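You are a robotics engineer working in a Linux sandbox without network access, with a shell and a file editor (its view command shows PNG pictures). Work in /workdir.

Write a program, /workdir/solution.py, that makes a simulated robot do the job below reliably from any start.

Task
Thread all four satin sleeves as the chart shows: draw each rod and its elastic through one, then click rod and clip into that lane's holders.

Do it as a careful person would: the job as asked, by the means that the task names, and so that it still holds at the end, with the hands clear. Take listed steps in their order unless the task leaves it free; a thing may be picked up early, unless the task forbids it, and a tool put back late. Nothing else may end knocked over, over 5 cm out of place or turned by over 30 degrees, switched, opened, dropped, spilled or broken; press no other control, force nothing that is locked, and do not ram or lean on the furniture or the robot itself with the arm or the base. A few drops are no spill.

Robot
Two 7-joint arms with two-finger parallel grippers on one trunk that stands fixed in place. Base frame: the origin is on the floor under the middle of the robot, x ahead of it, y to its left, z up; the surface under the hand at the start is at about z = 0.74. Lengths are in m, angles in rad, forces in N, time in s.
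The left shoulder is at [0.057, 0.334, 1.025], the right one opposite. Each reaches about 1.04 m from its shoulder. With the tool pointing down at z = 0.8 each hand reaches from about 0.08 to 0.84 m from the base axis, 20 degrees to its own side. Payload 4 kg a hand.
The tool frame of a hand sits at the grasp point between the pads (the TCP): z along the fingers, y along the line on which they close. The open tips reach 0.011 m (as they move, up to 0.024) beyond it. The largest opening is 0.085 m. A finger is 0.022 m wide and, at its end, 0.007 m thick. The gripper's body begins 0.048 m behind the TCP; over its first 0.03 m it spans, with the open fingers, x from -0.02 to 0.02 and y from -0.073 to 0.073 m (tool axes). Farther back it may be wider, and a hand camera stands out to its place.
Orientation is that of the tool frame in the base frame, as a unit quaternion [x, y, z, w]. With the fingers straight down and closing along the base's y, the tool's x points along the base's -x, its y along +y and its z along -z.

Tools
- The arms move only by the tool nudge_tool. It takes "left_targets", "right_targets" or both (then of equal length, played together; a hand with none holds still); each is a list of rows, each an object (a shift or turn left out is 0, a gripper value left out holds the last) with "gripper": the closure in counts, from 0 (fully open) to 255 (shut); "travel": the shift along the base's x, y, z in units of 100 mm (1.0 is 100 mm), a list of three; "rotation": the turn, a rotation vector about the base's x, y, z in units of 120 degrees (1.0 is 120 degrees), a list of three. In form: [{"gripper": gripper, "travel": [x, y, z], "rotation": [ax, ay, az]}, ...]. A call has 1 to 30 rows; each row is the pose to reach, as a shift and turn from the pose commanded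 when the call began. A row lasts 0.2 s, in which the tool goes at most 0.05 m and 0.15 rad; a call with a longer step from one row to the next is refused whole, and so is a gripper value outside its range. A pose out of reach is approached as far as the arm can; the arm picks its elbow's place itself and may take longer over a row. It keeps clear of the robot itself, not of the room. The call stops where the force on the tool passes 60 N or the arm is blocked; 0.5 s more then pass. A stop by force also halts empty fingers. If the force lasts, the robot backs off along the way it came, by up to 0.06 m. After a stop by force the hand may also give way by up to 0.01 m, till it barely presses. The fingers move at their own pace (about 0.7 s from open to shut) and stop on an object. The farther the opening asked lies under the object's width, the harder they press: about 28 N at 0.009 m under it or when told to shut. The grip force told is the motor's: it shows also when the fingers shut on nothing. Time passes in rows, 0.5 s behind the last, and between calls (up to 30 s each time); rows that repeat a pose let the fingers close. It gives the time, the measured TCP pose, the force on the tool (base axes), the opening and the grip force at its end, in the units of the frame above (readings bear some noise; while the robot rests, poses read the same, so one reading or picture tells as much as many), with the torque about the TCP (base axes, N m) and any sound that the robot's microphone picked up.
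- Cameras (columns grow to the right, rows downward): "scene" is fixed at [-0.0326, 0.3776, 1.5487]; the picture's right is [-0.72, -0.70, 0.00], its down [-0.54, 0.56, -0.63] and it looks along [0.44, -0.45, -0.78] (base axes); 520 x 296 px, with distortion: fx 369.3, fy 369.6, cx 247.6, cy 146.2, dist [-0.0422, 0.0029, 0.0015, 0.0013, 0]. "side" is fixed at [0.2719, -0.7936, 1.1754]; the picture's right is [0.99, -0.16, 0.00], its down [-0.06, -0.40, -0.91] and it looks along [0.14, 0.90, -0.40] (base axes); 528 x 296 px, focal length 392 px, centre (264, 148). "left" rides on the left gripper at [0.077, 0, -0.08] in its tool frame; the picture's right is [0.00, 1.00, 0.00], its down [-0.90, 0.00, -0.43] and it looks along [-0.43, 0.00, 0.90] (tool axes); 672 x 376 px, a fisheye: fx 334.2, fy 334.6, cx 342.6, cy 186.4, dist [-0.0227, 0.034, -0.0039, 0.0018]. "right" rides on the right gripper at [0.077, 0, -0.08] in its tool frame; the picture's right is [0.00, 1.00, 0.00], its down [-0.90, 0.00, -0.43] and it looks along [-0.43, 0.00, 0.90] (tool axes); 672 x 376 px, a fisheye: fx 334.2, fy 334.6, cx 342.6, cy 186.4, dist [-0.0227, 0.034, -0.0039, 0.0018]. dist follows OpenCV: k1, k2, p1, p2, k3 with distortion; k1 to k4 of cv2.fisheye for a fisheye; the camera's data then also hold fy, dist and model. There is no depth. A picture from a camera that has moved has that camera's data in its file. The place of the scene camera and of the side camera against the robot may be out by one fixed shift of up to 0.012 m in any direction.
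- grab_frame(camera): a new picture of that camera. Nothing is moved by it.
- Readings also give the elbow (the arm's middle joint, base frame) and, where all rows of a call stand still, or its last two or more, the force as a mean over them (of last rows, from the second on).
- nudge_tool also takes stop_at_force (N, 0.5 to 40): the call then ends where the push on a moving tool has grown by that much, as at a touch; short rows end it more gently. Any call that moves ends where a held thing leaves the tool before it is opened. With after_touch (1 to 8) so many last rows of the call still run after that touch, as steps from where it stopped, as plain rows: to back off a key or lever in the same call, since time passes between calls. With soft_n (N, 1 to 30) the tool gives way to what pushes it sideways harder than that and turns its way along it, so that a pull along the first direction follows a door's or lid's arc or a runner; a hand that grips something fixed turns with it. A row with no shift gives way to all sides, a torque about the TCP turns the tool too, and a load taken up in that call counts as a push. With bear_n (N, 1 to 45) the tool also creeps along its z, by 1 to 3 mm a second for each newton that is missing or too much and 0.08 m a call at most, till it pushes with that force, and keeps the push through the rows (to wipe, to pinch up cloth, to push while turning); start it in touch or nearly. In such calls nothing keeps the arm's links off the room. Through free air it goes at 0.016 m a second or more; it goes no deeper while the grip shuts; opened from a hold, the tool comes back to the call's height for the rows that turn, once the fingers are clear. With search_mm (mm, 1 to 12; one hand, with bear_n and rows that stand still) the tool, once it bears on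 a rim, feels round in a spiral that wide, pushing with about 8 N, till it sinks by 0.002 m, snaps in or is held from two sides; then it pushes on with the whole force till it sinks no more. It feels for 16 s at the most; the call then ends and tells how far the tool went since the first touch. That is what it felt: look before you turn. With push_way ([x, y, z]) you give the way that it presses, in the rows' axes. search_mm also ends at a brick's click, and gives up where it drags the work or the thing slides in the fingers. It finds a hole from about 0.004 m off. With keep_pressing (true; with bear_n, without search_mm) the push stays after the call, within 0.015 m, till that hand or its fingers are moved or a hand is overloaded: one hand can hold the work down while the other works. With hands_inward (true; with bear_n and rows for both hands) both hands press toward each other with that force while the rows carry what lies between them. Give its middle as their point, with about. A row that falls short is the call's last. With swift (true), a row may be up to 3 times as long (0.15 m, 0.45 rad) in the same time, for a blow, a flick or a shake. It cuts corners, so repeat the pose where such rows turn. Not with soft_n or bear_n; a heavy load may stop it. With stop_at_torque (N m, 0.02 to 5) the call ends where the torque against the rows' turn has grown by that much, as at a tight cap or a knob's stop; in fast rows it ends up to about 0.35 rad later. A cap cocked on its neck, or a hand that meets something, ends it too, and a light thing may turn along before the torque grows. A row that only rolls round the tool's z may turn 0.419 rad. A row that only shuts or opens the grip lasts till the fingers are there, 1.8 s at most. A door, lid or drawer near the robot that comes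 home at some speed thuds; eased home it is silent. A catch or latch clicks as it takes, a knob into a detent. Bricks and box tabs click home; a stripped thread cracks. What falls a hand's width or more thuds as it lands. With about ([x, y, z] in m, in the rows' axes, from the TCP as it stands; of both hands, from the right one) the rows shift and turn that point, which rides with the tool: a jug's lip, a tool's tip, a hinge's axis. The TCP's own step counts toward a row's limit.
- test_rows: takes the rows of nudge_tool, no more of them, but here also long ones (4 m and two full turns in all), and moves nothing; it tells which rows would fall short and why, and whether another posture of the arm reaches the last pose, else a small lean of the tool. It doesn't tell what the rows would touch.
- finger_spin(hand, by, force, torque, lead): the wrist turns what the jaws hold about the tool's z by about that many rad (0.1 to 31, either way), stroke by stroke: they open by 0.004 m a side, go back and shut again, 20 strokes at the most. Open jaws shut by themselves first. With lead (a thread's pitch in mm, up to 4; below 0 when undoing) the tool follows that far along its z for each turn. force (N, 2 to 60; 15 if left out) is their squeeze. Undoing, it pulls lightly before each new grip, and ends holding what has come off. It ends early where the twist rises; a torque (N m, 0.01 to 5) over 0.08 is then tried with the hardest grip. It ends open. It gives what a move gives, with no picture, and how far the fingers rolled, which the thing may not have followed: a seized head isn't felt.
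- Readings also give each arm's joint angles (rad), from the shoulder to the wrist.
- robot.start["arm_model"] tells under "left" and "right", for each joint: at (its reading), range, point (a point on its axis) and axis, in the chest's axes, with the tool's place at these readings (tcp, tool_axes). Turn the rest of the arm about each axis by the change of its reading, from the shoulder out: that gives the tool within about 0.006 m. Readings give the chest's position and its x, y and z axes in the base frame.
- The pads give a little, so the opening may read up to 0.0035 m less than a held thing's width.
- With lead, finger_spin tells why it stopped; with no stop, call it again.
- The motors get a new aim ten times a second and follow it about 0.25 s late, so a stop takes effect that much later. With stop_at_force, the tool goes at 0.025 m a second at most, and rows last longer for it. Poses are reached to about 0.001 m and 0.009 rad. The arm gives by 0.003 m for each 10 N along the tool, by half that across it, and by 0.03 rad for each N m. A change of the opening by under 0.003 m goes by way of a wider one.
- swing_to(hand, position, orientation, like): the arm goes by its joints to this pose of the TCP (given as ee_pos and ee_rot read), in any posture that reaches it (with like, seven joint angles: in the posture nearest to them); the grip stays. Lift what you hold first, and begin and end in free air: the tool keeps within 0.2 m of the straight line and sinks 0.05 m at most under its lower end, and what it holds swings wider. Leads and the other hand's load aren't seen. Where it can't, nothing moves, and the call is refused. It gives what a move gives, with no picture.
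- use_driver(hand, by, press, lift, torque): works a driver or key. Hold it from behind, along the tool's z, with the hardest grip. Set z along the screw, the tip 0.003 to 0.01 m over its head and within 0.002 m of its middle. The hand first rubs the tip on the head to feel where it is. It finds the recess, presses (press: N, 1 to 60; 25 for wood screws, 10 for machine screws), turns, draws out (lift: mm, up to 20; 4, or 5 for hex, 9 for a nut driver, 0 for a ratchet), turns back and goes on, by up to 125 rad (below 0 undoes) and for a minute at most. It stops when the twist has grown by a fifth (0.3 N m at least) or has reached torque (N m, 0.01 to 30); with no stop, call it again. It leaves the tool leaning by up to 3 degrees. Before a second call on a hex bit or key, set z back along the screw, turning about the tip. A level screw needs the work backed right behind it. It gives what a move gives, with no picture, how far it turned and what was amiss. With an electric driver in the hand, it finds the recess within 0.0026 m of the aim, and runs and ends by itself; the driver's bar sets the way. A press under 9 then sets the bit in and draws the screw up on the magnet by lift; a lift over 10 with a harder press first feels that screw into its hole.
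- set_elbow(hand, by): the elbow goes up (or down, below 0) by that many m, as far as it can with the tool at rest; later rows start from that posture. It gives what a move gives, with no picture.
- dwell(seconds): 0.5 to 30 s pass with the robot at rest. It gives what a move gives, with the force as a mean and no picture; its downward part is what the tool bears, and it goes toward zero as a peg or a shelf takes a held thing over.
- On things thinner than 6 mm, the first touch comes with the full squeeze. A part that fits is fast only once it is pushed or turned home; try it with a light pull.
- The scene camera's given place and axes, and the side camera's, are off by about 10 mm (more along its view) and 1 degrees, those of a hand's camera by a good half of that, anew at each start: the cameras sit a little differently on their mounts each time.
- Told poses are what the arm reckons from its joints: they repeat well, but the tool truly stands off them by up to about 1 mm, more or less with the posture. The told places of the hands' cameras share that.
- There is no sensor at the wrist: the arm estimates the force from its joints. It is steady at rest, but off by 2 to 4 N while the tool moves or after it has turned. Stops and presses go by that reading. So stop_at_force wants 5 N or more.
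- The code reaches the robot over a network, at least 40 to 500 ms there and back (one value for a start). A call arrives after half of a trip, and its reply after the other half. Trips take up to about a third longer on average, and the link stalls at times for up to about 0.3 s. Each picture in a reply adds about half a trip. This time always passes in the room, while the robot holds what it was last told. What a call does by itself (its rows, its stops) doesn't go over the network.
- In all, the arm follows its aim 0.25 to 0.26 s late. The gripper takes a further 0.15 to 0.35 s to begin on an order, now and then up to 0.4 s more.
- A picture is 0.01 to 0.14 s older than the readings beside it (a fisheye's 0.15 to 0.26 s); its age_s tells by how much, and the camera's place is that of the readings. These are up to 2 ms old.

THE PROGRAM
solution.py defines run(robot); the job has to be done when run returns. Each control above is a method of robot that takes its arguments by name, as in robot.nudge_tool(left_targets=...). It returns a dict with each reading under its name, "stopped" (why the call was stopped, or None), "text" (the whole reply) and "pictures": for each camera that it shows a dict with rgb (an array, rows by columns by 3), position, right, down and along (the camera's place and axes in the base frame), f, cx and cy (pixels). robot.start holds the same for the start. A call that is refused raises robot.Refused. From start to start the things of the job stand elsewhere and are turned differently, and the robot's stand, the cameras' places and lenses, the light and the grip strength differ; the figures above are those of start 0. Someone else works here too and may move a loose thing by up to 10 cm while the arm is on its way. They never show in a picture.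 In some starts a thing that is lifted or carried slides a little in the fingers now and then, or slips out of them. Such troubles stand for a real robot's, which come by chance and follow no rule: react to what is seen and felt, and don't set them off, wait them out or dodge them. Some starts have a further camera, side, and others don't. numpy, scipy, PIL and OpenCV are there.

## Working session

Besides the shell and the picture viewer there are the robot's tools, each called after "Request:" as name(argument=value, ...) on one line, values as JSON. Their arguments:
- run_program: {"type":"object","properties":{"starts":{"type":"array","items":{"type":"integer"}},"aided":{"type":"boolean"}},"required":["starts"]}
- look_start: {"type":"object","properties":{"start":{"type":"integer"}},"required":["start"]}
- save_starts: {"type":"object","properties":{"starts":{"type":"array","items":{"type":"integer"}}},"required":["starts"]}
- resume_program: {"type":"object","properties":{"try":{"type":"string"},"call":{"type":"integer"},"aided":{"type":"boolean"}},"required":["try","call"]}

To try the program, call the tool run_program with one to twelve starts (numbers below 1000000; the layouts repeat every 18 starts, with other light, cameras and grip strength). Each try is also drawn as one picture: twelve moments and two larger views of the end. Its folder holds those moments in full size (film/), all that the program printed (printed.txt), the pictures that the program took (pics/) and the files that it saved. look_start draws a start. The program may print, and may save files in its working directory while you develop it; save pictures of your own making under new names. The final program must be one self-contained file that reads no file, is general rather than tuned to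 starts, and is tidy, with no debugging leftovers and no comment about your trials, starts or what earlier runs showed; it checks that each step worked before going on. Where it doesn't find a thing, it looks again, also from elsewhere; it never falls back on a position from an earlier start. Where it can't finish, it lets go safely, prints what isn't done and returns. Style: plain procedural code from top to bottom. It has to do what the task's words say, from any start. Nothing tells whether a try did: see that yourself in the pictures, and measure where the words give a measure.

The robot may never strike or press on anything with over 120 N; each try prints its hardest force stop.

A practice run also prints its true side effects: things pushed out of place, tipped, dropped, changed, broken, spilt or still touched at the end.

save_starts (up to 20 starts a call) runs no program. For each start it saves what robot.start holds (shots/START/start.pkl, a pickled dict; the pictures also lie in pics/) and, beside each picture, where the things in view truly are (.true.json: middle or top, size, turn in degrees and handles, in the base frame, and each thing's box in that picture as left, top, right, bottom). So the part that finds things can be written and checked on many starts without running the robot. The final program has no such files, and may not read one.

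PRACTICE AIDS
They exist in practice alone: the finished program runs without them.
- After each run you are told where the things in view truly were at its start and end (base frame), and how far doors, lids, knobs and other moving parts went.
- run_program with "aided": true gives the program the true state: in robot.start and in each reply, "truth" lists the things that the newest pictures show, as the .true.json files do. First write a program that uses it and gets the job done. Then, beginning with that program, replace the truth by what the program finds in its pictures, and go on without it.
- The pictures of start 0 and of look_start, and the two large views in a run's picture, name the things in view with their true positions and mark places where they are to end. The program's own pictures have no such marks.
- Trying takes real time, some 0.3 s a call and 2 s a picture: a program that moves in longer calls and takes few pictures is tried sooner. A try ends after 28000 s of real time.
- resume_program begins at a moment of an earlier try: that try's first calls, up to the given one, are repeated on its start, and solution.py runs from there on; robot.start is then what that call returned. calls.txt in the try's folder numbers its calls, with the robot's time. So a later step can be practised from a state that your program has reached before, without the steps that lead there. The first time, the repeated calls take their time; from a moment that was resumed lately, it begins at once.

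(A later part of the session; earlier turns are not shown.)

```bash
cd /workdir; ls; wc -l src/*; cat src/a_head.py src/b_camera.py src/c_jig.py
```

```text
dev
pics
runs
shots
solution.py
src
start0
v
   32 src/a_head.py
   98 src/b_camera.py
  209 src/c_jig.py
  131 src/d_clip.py
  189 src/e_rod.py
  224 src/g_motion.py
   59 src/h_survey.py
  258 src/i_feed.py
  186 src/j_finish.py
 1386 total
"""Thread four sleeves: draw each rod and its elastic through a tube, then click rod and clip home.

The jig frame has its origin in the middle of the board's top face: u runs across the lanes (from
the red to the white one), v along them (from the rod holders to the cradles) and w up.
"""
import itertools
from types import SimpleNamespace

import cv2
import numpy as np
from scipy import ndimage
from scipy.optimize import least_squares
from scipy.spatial import ConvexHull, cKDTree
from scipy.spatial.transform import Rotation

# ---------------------------------------------------------------- sizes of the things (m)

TABLE_Z = 0.74
BOARD_HALF = np.array([0.1672, 0.36])
BOARD_THICK = 0.012
BOARD_BLUENESS = -0.45       # log of blue over red
LANE_COLOURS = ("red", "yellow", "blue", "white")
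LANE_U = -0.127 + 0.076 * np.arange(4)
TUBE_W, TUBE_REST_W, TUBE_MOUTH_V, TUBE_END_V = 0.0355, 0.030, 0.040, -0.0385
HOLDER_V, HOLDER_SEAT_W, HOLDER_TOP_W = -0.1755, 0.018, 0.022
TRAY_DU, TRAY_V, TRAY_FLOOR_W = 0.038, 0.0774, 0.006
CRADLE_V, CRADLE_SEAT_W = (0.084, 0.186), 0.0143
ROD_LENGTH, ROD_RADIUS, EYE_LENGTH = 0.15, 0.0025, 0.014
CORD_LENGTH, CORD_RADIUS = 0.24, 0.0018
TIP_REACH = 0.024            # how far the shut fingertips reach beyond the TCP
HANDS = ("left", "right")


# ---------------------------------------------------------------- hand cameras

def unit(vector):
    return vector / np.maximum(np.linalg.norm(vector, axis=-1, keepdims=True), 1e-12)


def make_view(picture, hand, reading):
    """A hand camera's picture with its told place and the mask of what the fingers leave free."""
    left, _, right = np.linalg.svd(np.array([picture["right"], picture["down"], picture["along"]], float).T)
    view = {"rgb": picture["rgb"], "hand": hand, "told_place": np.array(picture["position"], float),
            "told_axes": left @ right, "focal": np.array([picture["f"], picture["fy"]]),
            "centre": np.array([picture["cx"], picture["cy"]]), "dist": np.array(picture["dist"], float),
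            "tcp": np.array(reading[hand + "_ee_pos"], float),
            "tool": Rotation.from_quat(reading[hand + "_ee_rot"]).as_matrix(),
            "width": reading[hand + "_width"]}
    view["log"] = np.log(cv2.GaussianBlur(view["rgb"].astype(np.float32), (0, 0), 0.7) + 8)
    return view


def mount(view, error):
    """Correct the view's place by the camera's mounting error (shift and turn in its own axes)."""
    view["place"] = view["told_place"] + view["told_axes"] @ error[:3]
    view["axes"] = view["told_axes"] @ Rotation.from_rotvec(error[3:]).as_matrix()
    return view


def lens_stretch(view, angle):
    k, square = view["dist"], angle * angle
    return 1 + square * (k[0] + square * (k[1] + square * (k[2] + square * k[3])))


def project(view, points):
    local = (points - view["place"]) @ view["axes"]
    radius = np.maximum(np.hypot(local[..., 0], local[..., 1]), 1e-9)
    angle = np.minimum(np.arctan2(radius, local[..., 2]), 1.6)
    return local[..., :2] * (angle * lens_stretch(view, angle) / radius)[..., None] * view["focal"] + view["centre"]


def rays(view, pixels):
    flat = (pixels - view["centre"]) / view["focal"]
    angle = radius = np.maximum(np.hypot(flat[..., 0], flat[..., 1]), 1e-9)
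    for _ in range(6):
        angle = radius / lens_stretch(view, angle)
    local = np.concatenate([flat * (np.sin(angle) / radius)[..., None], np.cos(angle)[..., None]], -1)
    return local @ view["axes"].T


def sample(image, pixels, outside=0.0):
    """Bilinear values of an image at an array of (column, row) places."""
    flat = np.asarray(pixels, np.float32).reshape(-1, 2)
    count = len(flat)
    flat = np.concatenate([flat, np.zeros((1024 - count % 1024, 2), np.float32)]).reshape(-1, 1024, 2)
    values = cv2.remap(image, flat, None, cv2.INTER_LINEAR, borderValue=[outside] * 3)
    return values.reshape((-1,) + image.shape[2:])[:count].reshape(np.shape(pixels)[:-1] + image.shape[2:])


def disc(radius):
    return cv2.getStructuringElement(cv2.MORPH_ELLIPSE, (2 * radius + 1, 2 * radius + 1))


def box(x0, x1, y0, y1, z0, z1):
    return np.array(list(itertools.product((x0, x1), (y0, y1), (z0, z1))), float)


def finger_parts(width):
    """Convex hulls round pads, finger backs and links, in the tool frame."""
    half = width / 2
    tip = 0.011 + 0.013 * np.sqrt(max(0.0, 1 - (width / 0.086) ** 2))
    parts = []
    for side in (-1, 1):
        pad = box(-0.012, 0.012, half - 0.001, half + 0.009, tip - 0.038, tip + 0.001)
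        back = np.vstack([box(-0.009, 0.009, half, half + 0.012, tip - 0.012, tip - 0.010),
                          box(-0.009, 0.009, half, half + 0.018, tip - 0.045, tip - 0.035)])
        links = np.vstack([box(-0.020, 0.020, half + 0.001, half + 0.033, tip - 0.050, tip - 0.038),
                           box(-0.020, 0.020, 0.008, 0.073, -0.095, -0.075)])
        parts += [part * [1, side, 1] for part in (pad, back, links)]
    return parts


def outline(view, corners):
    """The picture polygon of a convex body."""
    first, second = np.triu_indices(len(corners), 1)
    points = np.vstack([corners[first] + (corners[second] - corners[first]) * t for t in np.linspace(0, 1, 5)])
    return cv2.convexHull(np.round(np.clip(project(view, points), -4000, 4000)).astype(np.int32))


def free_mask(view, margin=2):
    """1 where the picture shows the room, 0 on the fingers, the border and the lens's dark corners."""
    height, width = view["rgb"].shape[:2]
    columns, rows = np.meshgrid(np.arange(width), np.arange(height))
    radius = np.hypot((columns - view["centre"][0]) / view["focal"][0], (rows - view["centre"][1]) / view["focal"][1])
    mask = (radius < 1.04).astype(np.uint8)
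    for part in finger_parts(view["width"]):
        cv2.fillConvexPoly(mask, outline(view, part @ view["tool"].T + view["tcp"]), 0)
    kernel = np.ones((2 * margin + 1, 2 * margin + 1), np.uint8)
    return cv2.erode(mask, kernel, borderValue=0).astype(np.float32)


# ---------------------------------------------------------------- the jig: model, search and fit

def prism(profile, v0, v1):
    return np.array([[u, v, w] for u, w in profile for v in (v0, v1)])


def cylinder(u, w, radius, v0, v1, sides=12):
    angles = np.arange(sides) * 2 * np.pi / sides
    return prism(zip(u + radius * np.cos(angles), w + radius * np.sin(angles)), v0, v1)


def jig_parts():
    """The jig as named convex parts, in the jig frame."""
    parts = [("board", box(-BOARD_HALF[0], BOARD_HALF[0], -BOARD_HALF[1], BOARD_HALF[1], -BOARD_THICK, 0))]
    for colour, u in zip(LANE_COLOURS, LANE_U):
        tray = u + TRAY_DU
        shapes = [box(u - 0.0034, u + 0.0034, -0.324, 0.058, 0, 0.0002),
                  box(u - 0.0143, u + 0.0143, -0.3385, -0.31, 0, 0.0002),
                  box(u - 0.0085, u + 0.0085, HOLDER_V - 0.016, HOLDER_V + 0.016, 0, 0.0155),
                  box(tray - 0.0246, tray + 0.0246, TRAY_V - 0.0151, TRAY_V + 0.0151, 0, TRAY_FLOOR_W)]
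        for side in (-1, 1):
            jaw = ((0.003, 0.0155), (0.0085, 0.0155), (0.009, HOLDER_TOP_W), (0.006, HOLDER_TOP_W), (0.003, 0.019))
            shapes.append(prism([(u + side * du, w) for du, w in jaw], HOLDER_V - 0.016, HOLDER_V + 0.016))
            shapes.append(box(tray + side * 0.021, tray + side * 0.0246, TRAY_V - 0.0151, TRAY_V + 0.0151, 0, 0.0098))
        parts += [(colour, shape) for shape in shapes]
        parts += [("tube", cylinder(u, TUBE_W, 0.0145, 0.026, TUBE_MOUTH_V)),
                  ("tube", cylinder(u, TUBE_W, 0.0103, TUBE_END_V, 0.026)),
                  ("tube", box(u - 0.008, u + 0.008, 0.028, TUBE_MOUTH_V, 0, TUBE_W)),
                  ("sleeve", np.vstack([cylinder(u, TUBE_W, 0.0225, -0.018, 0.012),
                                        cylinder(u, TUBE_W, 0.0145, -0.034, 0.027)]))]
        parts += [("cradle", box(u - 0.009, u + 0.009, v - 0.004, v + 0.004, 0, 0.0175)) for v in CRADLE_V]
    return [(name, corners, ConvexHull(corners).equations) for name, corners in parts]


JIG_PARTS = jig_parts()
JIG_NAMES = np.array([part[0] for part in JIG_PARTS] + ["none"])


def turn_z(angle):
    return np.array([[np.cos(angle), -np.sin(angle), 0], [np.sin(angle), np.cos(angle), 0], [0, 0, 1]])


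def to_base(jig, points):
    """jig is (x, y, z, yaw) of the jig frame in the base frame."""
    return np.asarray(points, float) @ turn_z(jig[3]).T + jig[:3]


def to_jig(jig, points):
    return (np.asarray(points, float) - jig[:3]) @ turn_z(jig[3])


def first_hit(origin, directions, hulls):
    """For each ray the index of the first convex hull that it meets (-1 for none) and the distance."""
    nearest, index = np.full(len(directions), np.inf), np.full(len(directions), -1)
    for number, planes in enumerate(hulls):
        slope = directions @ planes[:, :3].T
        reach = -(planes[:, :3] @ origin + planes[:, 3]) / np.where(np.abs(slope) < 1e-12, 1e-12, slope)
        enter = np.where(slope < 0, reach, 0).max(1)
        hit = (enter <= np.where(slope >= 0, reach, np.inf).min(1)) & (enter < nearest)
        nearest[hit], index[hit] = enter[hit], number
    return index, nearest


def colour_feature(log, name):
    """A value that is higher on the named colour than on what surrounds it."""
    red, green, blue = log[..., 0], log[..., 1], log[..., 2]
    return {"red": red - green, "yellow": 0.8 * (green - blue), "blue": 0.6 * (blue - red),
            "white": 1.5 * (blue - red), "board": 1.2 * (red - blue)}[name]


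def find_jig(views):
    """Rough jig pose from the red, yellow and blue markings, or None."""
    step = 0.003
    xs, ys = np.meshgrid(np.arange(-0.05, 1.0, step), np.arange(-0.9, 0.7, step), indexing="ij")
    plane = np.stack([xs, ys, np.full_like(xs, TABLE_Z + BOARD_THICK + 0.003)], -1)
    evidence = np.zeros((3,) + xs.shape, np.float32)
    for view in views:
        pixels = project(view, plane)
        for layer, (colour, level) in zip(evidence, (("red", 0.65), ("yellow", 0.8), ("blue", 0.4))):
            mask = (colour_feature(view["log"], colour) > level) * free_mask(view)
            np.maximum(layer, sample(mask, pixels), out=layer)
    evidence = [cv2.GaussianBlur(layer, (0, 0), 1.5) for layer in evidence]
    best_score, best = 0.0, None
    for yaw in np.radians(np.arange(-20, 20.1, 1.0)):
        scores = []
        for layer, colour in zip(evidence, LANE_COLOURS):
            template = np.zeros((181, 261), np.float32)
            for name, corners, _ in JIG_PARTS:
                if name == colour:
                    cells = (corners @ turn_z(yaw).T)[:, 1::-1] / step + [130, 90]
                    cv2.fillConvexPoly(template, cv2.convexHull(np.round(cells).astype(np.int32)), 1)
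            scores.append(np.maximum(cv2.filter2D(layer, -1, template / template.sum(), borderType=0), 0))
        score = sum(np.sqrt(score) for score in scores) / 3
        row, column = np.unravel_index(score.argmax(), score.shape)
        if score[row, column] > best_score:
            best_score = score[row, column]
            best = np.array([xs[row, column], ys[row, column], TABLE_Z + BOARD_THICK, yaw])
    return best if best_score > 0.4 else None


def jig_edges(view, jig):
    """Points on the outlines of the board and of its coloured parts that the view should show."""
    origin = to_jig(jig, view["place"])
    points, tangents, owners = [], [], []
    for name, corners, _ in JIG_PARTS:
        if name in LANE_COLOURS or name == "board":
            offsets = corners - origin
            ring = corners[ConvexHull(offsets[:, :2] / -offsets[:, 2:]).vertices]
            for start, end in zip(ring, np.roll(ring, -1, 0)):
                length = np.linalg.norm(end - start)
                count = int(length / (0.004 if length < 0.06 else 0.01))
                points += [start + (end - start) * (i + 0.5) / count for i in range(count)]
                tangents += [(end - start) / length] * count
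                owners += [name] * count
    points, owners = np.array(points), np.array(owners)
    pixels = project(view, to_base(jig, points))
    along = unit(project(view, to_base(jig, points + 1e-4 * np.array(tangents))) - pixels)
    normals = np.stack([-along[:, 1], along[:, 0]], 1)
    keep = sample(free_mask(view, 5), pixels) > 0.99
    points, owners, pixels, normals = points[keep], owners[keep], pixels[keep], normals[keep]
    hulls = [part[2] for part in JIG_PARTS]
    inner, outer, farther = (JIG_NAMES[first_hit(origin, rays(view, pixels + shift * normals) @ turn_z(jig[3]), hulls)[0]]
                             for shift in (-0.5, 0.7, 3.0))
    beyond = np.where(owners == "board", "none", "board")
    keep = (inner == owners) & (outer == beyond) & (farther == beyond)
    return points[keep], pixels[keep], normals[keep], owners[keep]


def measure_edges(view, pixels, normals, owners, reach):
    """How far along its normal each edge truly lies (pixels); nan where none is seen."""
    steps = np.arange(-reach - 3, reach + 3.01, 0.5)
    lines = pixels[:, None] + steps[None, :, None] * normals[:, None]
    colours, logs = sample(view["rgb"].astype(np.float32), lines), sample(view["log"], lines)
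    shifts = np.full(len(pixels), np.nan)
    for i, name in enumerate(owners):
        feature = colour_feature(logs[i], name)
        drop = feature[3:-9] - feature[9:-3]
        k = drop.argmax()
        if drop[k] > 0.25:
            piece = colours[i, k + 1:k + 12] - colours[i, k + 11]
            inside = np.clip(piece @ piece[0] / (piece[0] @ piece[0] + 1e-6), 0, 1)
            shifts[i] = steps[k + 1] + 0.5 * (inside.sum() - 0.5)
    return shifts


def softened(gaps, scale):
    """Residuals whose squares grow only slowly beyond the scale, so that outliers count for little."""
    return np.sign(gaps) * scale * np.sqrt(np.log1p((gaps / scale) ** 2))


def fit_jig(views, jig, errors, reaches, calibrate):
    """Fit the jig pose, and with calibrate the cameras' mounting errors too, to the views' edges.

    Returns the pose, the errors and the share of the expected edges that was found in place.
    """
    start = np.concatenate([jig] + [errors[hand] for hand in HANDS])
    leeway = np.array(([1, 1, 0.0003, 1] if calibrate else [0.001, 0.001, 0.00003, 0.002]) + ([0.004] * 3 + [0.008] * 3) * 2)
    free = 16 if calibrate else 4
    values, share = start.copy(), 0.0

    def unpack(x):
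        x = np.concatenate([x, start[free:]])
        return x[:4], {"left": x[4:10], "right": x[10:16]}

    for reach in reaches:
        jig, errors = unpack(values[:free])
        found, expected = [], 0
        for view in views:
            points, pixels, normals, owners = jig_edges(mount(view, errors[view["hand"]]), jig)
            shifts = measure_edges(view, pixels, normals, owners, reach)
            seen = np.isfinite(shifts)
            expected += len(points)
            found.append((points[seen], (pixels + shifts[:, None] * normals)[seen], normals[seen]))

        def misfit(x):
            pose, mounts = unpack(x)
            gaps = [((project(mount(view, mounts[view["hand"]]), to_base(pose, points)) - targets) * normals).sum(1)
                    for view, (points, targets, normals) in zip(views, found)]
            return np.concatenate([softened(np.concatenate(gaps), scale), (x - start[:free]) / leeway[:free]])

        scale = max(0.6, reach / 5)
        result = least_squares(misfit, values[:free], x_scale=1e-3, max_nfev=15)
        values[:free] = result.x
        share = np.count_nonzero(np.abs(result.fun[:-free]) < softened(1.5, scale)) / max(expected, 40)
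    jig, errors = unpack(values[:free])
    for view in views:
        mount(view, errors[view["hand"]])
    return jig, errors, share



def camera_tint(view, jig):
    """How much too blue the camera shows things, judged by the bare board."""
    us, vs = np.meshgrid(np.linspace(-0.15, 0.15, 30), np.linspace(-0.34, 0.34, 60))
    pixels = project(view, to_base(jig, np.stack([us, vs, 0 * us], -1)))
    logs = sample(view["log"], pixels)[sample(view["free"], pixels) > 0.99]
    return float(np.median(logs[:, 2] - logs[:, 0]) - BOARD_BLUENESS)


def mark_colours(view, jig, tint):
    """Add to the view how blue it is everywhere, and where that blue is an elastic's."""
    view["blue"] = view["log"][..., 2] - view["log"][..., 0] - tint
    painted = np.zeros(view["blue"].shape, np.uint8)
    for name, corners, _ in JIG_PARTS:
        if name == "blue":
            cv2.fillConvexPoly(painted, outline(view, to_base(jig, corners)), 1)
    view["cord"] = np.clip((view["blue"] - 0.11) / 0.12, 0, 1) * (cv2.dilate(painted, disc(3)) == 0)
    return view
```

```bash
cd /workdir; cat src/d_clip.py src/e_rod.py
```

```text
# ---------------------------------------------------------------- the clips: model and fit
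# The clip frame has its origin under the middle of the mouth: a runs back toward the handles,
# b across the clip and c up from the base. The base is the one long face that shows no wires.

CLIP_CORNERS = np.array([[a, b, c] for a, c in ((0, 0), (0.024, 0), (0.0185, 0.0195), (0, 0.004))
                         for b in (-0.0205, 0.0205)])
CLIP_MIDDLE = np.array([0.0135, 0, 0.0069])
CLIP_FLIP = Rotation.from_rotvec(np.pi * unit(np.array([21.25, 0, 7.75]))).as_matrix()
CLIP_FACES = np.unique(ConvexHull(CLIP_CORNERS).equations.round(6), axis=0)
CLIP_TOUCH = np.abs(CLIP_CORNERS @ CLIP_FACES[:, :3].T + CLIP_FACES[:, 3]) < 1e-5
CLIP_EDGES = np.array([(i, j, *np.flatnonzero(CLIP_TOUCH[i] & CLIP_TOUCH[j])) for i in range(8) for j in range(i)
                       if np.count_nonzero(CLIP_TOUCH[i] & CLIP_TOUCH[j]) == 2])
PATCH_STEP, PATCH_HALF = 0.0004, 200
RANDOM = np.random.default_rng(0)


def wire_points(bends, count):
    """Evenly spaced points on both legs of a handle, from its bends in mm."""
    bends = np.array(bends) / 1000
    run = np.concatenate([[0], np.cumsum(np.linalg.norm(np.diff(bends, axis=0), axis=1))])
    leg = np.stack([np.interp((np.arange(count) + 0.5) / count * run[-1], run, column) for column in bends.T], 1)
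    return np.vstack([leg, leg * [1, -1, 1]])


CLIP_WIRES = np.vstack([
    wire_points([(0.6, 8, 6), (23, 2.8, 26), (31, 6.5, 33), (36, 5.5, 37.3), (38.5, 0, 39.3)], 14),
    wire_points([(25, 3.7, 1), (30.5, 2.8, 1), (41.5, 6.5, 1), (48, 5.5, 1), (51, 0, 1)], 7)])


def make_patch(view, target):
    """An undistorted cut-out round a place, with maps of what is dark and of what is a bright wire."""
    along = unit(target - view["place"])
    right = unit(np.cross(view["axes"][:, 1], along))
    axes = np.stack([right, np.cross(along, right), along], 1)
    steps = np.arange(-PATCH_HALF, PATCH_HALF + 1) * PATCH_STEP
    pixels = project(view, target + steps[None, :, None] * axes[:, 0] + steps[:, None, None] * axes[:, 1])
    log, free = sample(view["log"], pixels), (sample(view["free"], pixels) > 0.99).astype(np.float32)
    bright, cord = log.max(2), sample(view["cord"], pixels)
    level = np.percentile(bright[free > 0], 65) if free.any() else 0.0
    dark = np.clip((level - cv2.morphologyEx(bright, cv2.MORPH_OPEN, disc(5)) - 0.2) / 1.1, 0, 1).astype(np.float32)
    ridge = cv2.morphologyEx(log[..., 1], cv2.MORPH_TOPHAT, disc(5))
    wire = np.clip((ridge - 0.04) / (0.22 + 0.6 * dark), 0, 1) * (1 - cv2.dilate(cord, disc(2)))
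    maps = {blur: np.dstack([cv2.GaussianBlur(dark, (0, 0), blur),
                             cv2.GaussianBlur(cv2.dilate(wire, disc(blur - 1)), (0, 0), blur), free])
            for blur in (1, 2, 4, 6)}
    return {"place": view["place"], "axes": axes, "maps": maps, "log": log,
            "focal": np.linalg.norm(target - view["place"]) / PATCH_STEP}


def patch_pixels(patch, turns, middles, points):
    """Where points of the clip fall in a patch, for many poses of the clip."""
    local = (points - CLIP_MIDDLE).astype(np.float32) @ (turns.transpose(0, 2, 1) @ patch["axes"]).astype(np.float32)
    local += ((middles - patch["place"]) @ patch["axes"]).astype(np.float32)[:, None]
    return local[..., :2] * (np.float32(patch["focal"]) / local[..., 2:]) + PATCH_HALF


def clip_scores(patches, turns, middles, blur):
    """For many poses, how well the body's outline and the wires match, each from about 0 to 1."""
    sums = np.zeros((4, len(turns)))
    for patch in patches:
        eye = np.einsum("nij,ni->nj", turns, patch["place"] - middles) + CLIP_MIDDLE
        above = eye @ CLIP_FACES[:, :3].T + CLIP_FACES[:, 3]
        corners = patch_pixels(patch, turns, middles, CLIP_CORNERS)
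        first, run = corners[:, CLIP_EDGES[:, 0]], corners[:, CLIP_EDGES[:, 1]] - corners[:, CLIP_EDGES[:, 0]]
        length = np.hypot(run[..., 0], run[..., 1]) + 1e-6
        normals = run[..., ::-1] * np.float32([1, -1])
        normals *= (np.sign(((first - corners.mean(1, keepdims=True)) * normals).sum(2)) * (1 + blur) / length)[..., None]
        points = first[:, :, None] + run[:, :, None] * np.float32([[0.14], [0.38], [0.62], [0.86]])
        inner, outer = (sample(patch["maps"][blur], points + side * normals[:, :, None]) for side in (-1, 1))
        on_outline = above[:, CLIP_EDGES[:, 2]] * above[:, CLIP_EDGES[:, 3]] < 0
        weights = (length * on_outline)[..., None] * inner[..., 2] * outer[..., 2]
        sums[0] += (weights * np.tanh((inner[..., 0] - outer[..., 0]) / 0.35)).sum((1, 2))
        sums[1] += weights.sum((1, 2))

        clear = (CLIP_WIRES @ CLIP_FACES[:, :3].T + CLIP_FACES[:, 3]).astype(np.float32)
        slope = above.astype(np.float32)[:, None] - clear + 1e-9
        crossing = -clear / slope
        hidden = np.where(slope < 0, crossing, 0).max(2) < np.where(slope > 0, crossing, 1).min(2)
        wires = sample(patch["maps"][blur], patch_pixels(patch, turns, middles, CLIP_WIRES))
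        weights = ~hidden * wires[..., 2]
        sums[2] += (weights * (wires[..., 1] - 0.3)).sum(1)
        sums[3] += wires[..., 2].sum(1)
    return sums[0] / (sums[1] + 200), sums[2] / (sums[3] + 10) / 0.55


def refine_clip(patches, turns, middles, stages):
    """Improve poses by random steps that get finer, keeping fewer and fewer of the best."""
    for keep, flip, tries, blur, spread in stages:
        best = np.argsort(-sum(clip_scores(patches, turns, middles, blur)))[:keep]
        turns, middles = turns[best], middles[best]
        if flip:
            turns, middles = np.vstack([turns, turns @ CLIP_FLIP]), np.vstack([middles, middles])
        for _ in range(4):
            noise = RANDOM.normal(size=(len(turns), tries, 6)) * RANDOM.uniform(0.2, 1, (len(turns), tries, 1)) * spread
            noise[:, 0] = 0
            noise = noise.reshape(-1, 6)
            turns = Rotation.from_rotvec(noise[:, :3] * 60).as_matrix() @ np.repeat(turns, tries, 0)
            middles = np.repeat(middles, tries, 0) + noise[:, 3:]
            scores = sum(clip_scores(patches, turns, middles, blur)).reshape(-1, tries)
            best = scores.argmax(1) + tries * np.arange(len(scores))
            turns, middles = turns[best], middles[best]
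    outline_match, wire_match = clip_scores(patches, turns, middles, 1)
    best = (outline_match + wire_match).argmax()
    return SimpleNamespace(axes=turns[best], middle=middles[best], origin=middles[best] - turns[best] @ CLIP_MIDDLE,
                           outline=outline_match[best], wires=wire_match[best])


FINE_STAGES = ((10, True, 40, 2, 0.0012), (4, False, 100, 1, 0.0006), (2, False, 150, 1, 0.0003))


def fit_clip(views, middle):
    """The pose of the clip whose body is near this place, however it lies."""
    patches = [make_patch(view, middle) for view in views]
    turns = Rotation.random(4000, random_state=RANDOM).as_matrix()
    middles = middle + RANDOM.normal(size=(4000, 3)) * 0.001
    return refine_clip(patches, turns, middles, ((250, False, 10, 6, 0.004), (40, True, 25, 4, 0.0025)) + FINE_STAGES)


def refit_clip(views, origin, axes):
    """The pose of a clip that is about where it is expected."""
    middle = origin + axes @ CLIP_MIDDLE
    patches = [make_patch(view, middle) for view in views]
    noise = RANDOM.normal(size=(600, 6)) * RANDOM.uniform(0, 1, (600, 1)) * 0.004
    turns = Rotation.from_rotvec(noise[:, :3] * 60).as_matrix() @ axes
    return refine_clip(patches, turns, middle + noise[:, 3:], ((20, False, 30, 4, 0.002), (8, False, 60, 2, 0.0012)) + FINE_STAGES[1:])


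def is_clip(clip):
    return clip is not None and clip.outline > 0.15 and clip.outline + clip.wires > 0.75


# ---------------------------------------------------------------- plan views and the rods
# A rod is known by its two ends, the tail (with the eye and the elastic) and the nose.

PLAN_STEP, PLAN_HALF, PLAN_Z = 0.001, 400, TABLE_Z + BOARD_THICK + 0.004


def make_plan(view):
    """The view laid flat on the board's plane, with maps of thin metal, elastic and dark bodies."""
    if "plan" not in view:
        along = view["axes"][:, 2]
        middle = view["place"] + along * (PLAN_Z - view["place"][2]) / min(along[2], -0.5)
        steps = np.arange(-PLAN_HALF, PLAN_HALF + 1) * PLAN_STEP
        points = np.stack(np.meshgrid(middle[0] + steps, middle[1] + steps, [PLAN_Z]), -1)[:, :, 0]
        pixels = project(view, points)
        sharp = np.linalg.norm(np.gradient(pixels, axis=0), axis=2) + np.linalg.norm(np.gradient(pixels, axis=1), axis=2)
        free = (sample(view["free"], pixels) > 0.99) & (sharp > 0.9)
        log, blue = sample(view["log"], pixels), sample(view["blue"], pixels)
        bright = log.mean(2)
        usual_bright = cv2.medianBlur(np.clip(bright * 70 - 140, 0, 255).astype(np.uint8), 19) / 70 + 2
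        usual_blue = cv2.medianBlur(np.clip(blue * 100 + 128, 0, 255).astype(np.uint8), 19) / 100 - 1.28
        warm = np.clip(-usual_blue / 0.15 - 0.7, 0, 1)
        metal = warm * (blue - usual_blue - 0.05) / 0.3 + (1 - warm) * (np.abs(bright - usual_bright) - 0.02) / 0.16
        cord = sample(view["cord"], pixels)
        metal = np.clip(metal, 0, 1) * (1 - cv2.dilate(cord, disc(1)))
        level = np.percentile(log.max(2)[free], 60)
        dark = cv2.morphologyEx(log.max(2), cv2.MORPH_OPEN, disc(2)) < level - 0.6
        dark = cv2.morphologyEx((dark & (np.abs(blue) < 0.3)).astype(np.uint8), cv2.MORPH_OPEN, disc(4))
        view["plan"] = SimpleNamespace(
            place=view["place"], middle=middle, points=points, dark=dark * free, cord=cord * free,
            ground=np.dstack([usual_bright, usual_blue, free]).astype(np.float32),
            maps=np.dstack([cv2.GaussianBlur(metal, (0, 0), 1), cv2.GaussianBlur(cv2.dilate(cord, disc(1)), (0, 0), 1.5),
                            free]).astype(np.float32))
    return view["plan"]


def plan_pixels(plan, points):
    scale = (plan.place[2] - PLAN_Z) / (plan.place[2] - points[..., 2:])
    return (plan.place[:2] + (points[..., :2] - plan.place[:2]) * scale - plan.middle[:2]) / PLAN_STEP + PLAN_HALF


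def rod_scores(plans, tails, ways):
    """For many rods, given by tail and direction, how well the shaft and how well the ends match."""
    across = unit(np.cross(ways, [0, 0, 1]))[:, None]
    sums = np.zeros((6, len(tails)))

    def read(image, plan, reaches, aside=0.0):
        return sample(image, plan_pixels(plan, tails[:, None] + ways[:, None] * reaches[:, None] + aside * across))

    shaft = np.linspace(0.012, ROD_LENGTH - 0.004, 16)
    for plan in plans:
        on, left, right = (read(plan.maps, plan, shaft, aside) for aside in (0, -0.007, 0.007))
        grounds = read(plan.ground, plan, shaft, -0.008) - read(plan.ground, plan, shaft, 0.008)
        edge = np.clip(np.abs(grounds[..., :2]).sum(2) / 0.3 - 0.3, 0, 1)
        seen = on[..., 2] * left[..., 2] * right[..., 2]
        sums[0] += (seen * (on[..., 0] - 0.4 * (left[..., 0] + right[..., 0]) - 0.6 * edge - 0.2 * on[..., 1])).sum(1)
        sums[1] += seen.sum(1)
        tail = read(plan.maps, plan, np.array([-0.02, -0.012, -0.005, -0.002, 0.005, 0.01, 0.016]))
        ring = sum(read(plan.maps, plan, np.array([0.005]), aside)[:, 0, 0] for aside in (-0.003, 0.003))
        seen = tail[..., 2].min(1)
        sums[2] += seen * (tail[..., 1] @ [0, 0, 0.3, 0.5, -0.2, -0.2, -0.1] + 0.4 * ring
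                           + tail[..., 0] @ [-0.3, -0.3, 0, 0, -0.6, 0.2, 0.3])
        sums[3] += seen
        nose = read(plan.maps, plan, ROD_LENGTH + np.array([-0.006, -0.002, 0.002, 0.006, 0.014, 0.022]))
        seen = nose[..., 2].min(1)
        sums[4] += seen * (nose[..., 0] @ [0.5, 0.5, -0.3, -0.3, -0.2, -0.2])
        sums[5] += seen
    return sums[0] / (sums[1] + 4), 0.6 * sums[2] / (sums[3] + 0.3) + 0.4 * sums[4] / (sums[5] + 0.3)


def rod_match(plans, tails, ways):
    shaft, ends = rod_scores(plans, tails, ways)
    return shaft + 0.4 * ends - 0.5 * np.abs(ways[:, 2])


def refine_rod(plans, tails, ways):
    """The best rod near these guesses."""
    for stage, (keep, spread) in enumerate(((6, 0.004), (4, 0.003), (2, 0.002), (8, 0.002), (4, 0.002), (2, 0.001), (2, 0.0005))):
        if stage == 3:
            best = rod_match(plans, tails, ways).argmax()
            slid = tails[best] + np.arange(-0.06, 0.06, 0.002)[:, None] * ways[best]
            tails, ways = np.vstack([slid, slid + ways[best] * ROD_LENGTH]), np.repeat([ways[best], -ways[best]], len(slid), 0)
        best = np.argsort(-rod_match(plans, tails, ways))[:keep]
        noise = RANDOM.normal(size=(2, keep, 120, 3)) * RANDOM.uniform(0.1, 1, (keep, 120, 1)) * spread
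        noise[:, :, 0] = 0
        middles = (tails + ways * ROD_LENGTH / 2)[best, None] + noise[0]
        ways = unit(ways[best, None] + noise[1] * 10).reshape(-1, 3)
        tails = middles.reshape(-1, 3) - ways * ROD_LENGTH / 2
    best = rod_match(plans, tails, ways).argmax()
    shaft, ends = rod_scores(plans, tails[best, None], ways[best, None])
    return SimpleNamespace(tail=tails[best], way=ways[best], nose=tails[best] + ways[best] * ROD_LENGTH,
                           shaft=shaft[0], ends=ends[0])


def gap_to_rod(points, rod):
    """The level distance of points from a rod."""
    reach = np.clip((points - rod.tail) @ rod.way, 0, ROD_LENGTH)
    return np.linalg.norm((points - rod.tail - reach[..., None] * rod.way)[..., :2], axis=-1)


def find_rods(views):
    """All rods in the views, best match first. Each starts where an elastic does."""
    plans, guesses = [make_plan(view) for view in views], []
    angles = np.radians(np.arange(0, 360, 2.0))
    fan = np.stack([np.cos(angles), np.sin(angles), 0 * angles], 1)
    for plan in plans:
        near_metal = cv2.dilate(plan.maps[..., 0], disc(9)) > 0.5
        starts = plan.points[::2, ::2][((plan.cord > 0.5) & near_metal)[::2, ::2]]
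        starts = starts[RANDOM.permutation(len(starts))[:1200]]
        tails, ways = np.repeat(starts, len(fan), 0), np.tile(fan, (len(starts), 1))
        quick = sample(plan.maps[..., 0].copy(), plan_pixels(plan, tails[:, None] + ways[:, None] * np.linspace(0.02, 0.14, 7)[:, None]))
        best = np.argsort(-quick.mean(1))[:8000]
        tails, ways = tails[best], ways[best]
        scores = rod_match([plan], tails, ways)
        while len(scores) and scores.max() > 0.35:
            best = scores.argmax()
            guesses.append((scores[best], plan, tails[best], ways[best]))
            offsets = tails + ways * ROD_LENGTH / 2 - tails[best] - ways[best] * ROD_LENGTH / 2
            scores[(np.linalg.norm(offsets, axis=1) < 0.03) & (ways @ ways[best] > 0.97)] = 0
    rods = []
    for _, plan, tail, way in sorted(guesses, key=lambda guess: -guess[0])[:24]:
        heights = TABLE_Z + np.arange(0.0025, 0.04, 0.003)
        tails = plan.place + (tail - plan.place) * ((plan.place[2] - heights) / (plan.place[2] - PLAN_Z))[:, None]
        rods.append(refine_rod(plans, tails, np.tile(way, (len(tails), 1))))
    found = []
    for rod in sorted(rods, key=lambda rod: -rod.shaft - rod.ends):
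        shaft = np.linspace(rod.tail, rod.nose, 10)
        if rod.shaft > 0.3 and rod.ends > 0.25 and all(np.mean(gap_to_rod(shaft, other) < 0.004) < 0.35 for other in found):
            found.append(rod)
    return found


def cord_on_rod(views, rod):
    """Whether an elastic lies across the rod's shaft."""
    shaft = rod.tail + np.arange(0.02, ROD_LENGTH - 0.004, 0.002)[:, None] * rod.way
    maps = np.array([sample(view["plan"].maps, plan_pixels(view["plan"], shaft)) for view in views])
    return np.max((maps[..., 1] * maps[..., 2]).sum(0) / (maps[..., 2].sum(0) + 0.2)) > 0.55


def find_nose(views, jig, lane):
    """The rod that sticks out of the tube's far end, or None."""
    exit_place = np.array([LANE_U[lane], TUBE_END_V, TUBE_REST_W])
    lengths, sides, heights = (grid.ravel() for grid in np.meshgrid(
        np.arange(0.012, ROD_LENGTH, 0.0005), np.linspace(-0.09, 0.09, 7), np.linspace(-0.2, 0.08, 8)))
    ways = unit(np.stack([sides, -np.ones_like(sides), heights], 1)) @ turn_z(jig[3]).T
    noses = to_base(jig, exit_place) + ways * lengths[:, None]
    shafts = noses[:, None] - ways[:, None] * (np.linspace(0.05, 0.8, 8) * lengths[:, None])[..., None]
    tips = noses[:, None] + ways[:, None] * np.array([-0.004, -0.0015, 0.0015, 0.004])[:, None]
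    scores = np.zeros(len(noses))
    for view in views:
        plan = make_plan(view)
        scores += sample(plan.maps, plan_pixels(plan, shafts))[..., 0].mean(1) / len(views)
        scores += sample(plan.maps, plan_pixels(plan, tips))[..., 0] @ [0.5, 0.5, -0.5, -0.5] / len(views)
    best = scores.argmax()
    if scores[best] < 0.8:
        return None
    return SimpleNamespace(nose=noses[best], way=ways[best], tail=noses[best] - ways[best] * ROD_LENGTH, shaft=scores[best])


def dark_points(view, jig):
    """The places in the plan that show a dark body, but for the chart's foot."""
    plan = make_plan(view)
    points = plan.points[plan.dark > 0]
    u, v, _ = to_jig(jig, points).T
    return points[(u < BOARD_HALF[0] - 0.004) | (v > 0.3)]


def find_clip(views, jig, near, within):
    """The clip whose dark body is nearest to a place, or None."""
    spots = [dark_points(view, jig) for view in views]
    for _ in range(3):
        weights, sums = np.diag([0, 0, 0.01]), np.array([0, 0, 0.01 * near[2]])
        for number, (view, points) in enumerate(zip(views, spots)):
            place = view["place"]
            distances = np.linalg.norm(points - place - (near - place) * (place[2] - PLAN_Z) / (place[2] - near[2]), axis=1)
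            if len(points) and distances.min() < within:
                spot = points[distances.argmin()]
                for _ in range(5):
                    spot = points[np.linalg.norm(points - spot, axis=1) < 0.03].mean(0)
                spots[number] = points[np.linalg.norm(points - spot, axis=1) > 0.03]
                across = np.eye(3) - np.outer(unit(spot - place), unit(spot - place))
                weights, sums = weights + across, sums + across @ place
        if not weights[0, 0]:
            break
        clip = fit_clip(views, np.linalg.solve(weights, sums))
        if is_clip(clip):
            return clip
    return None
```

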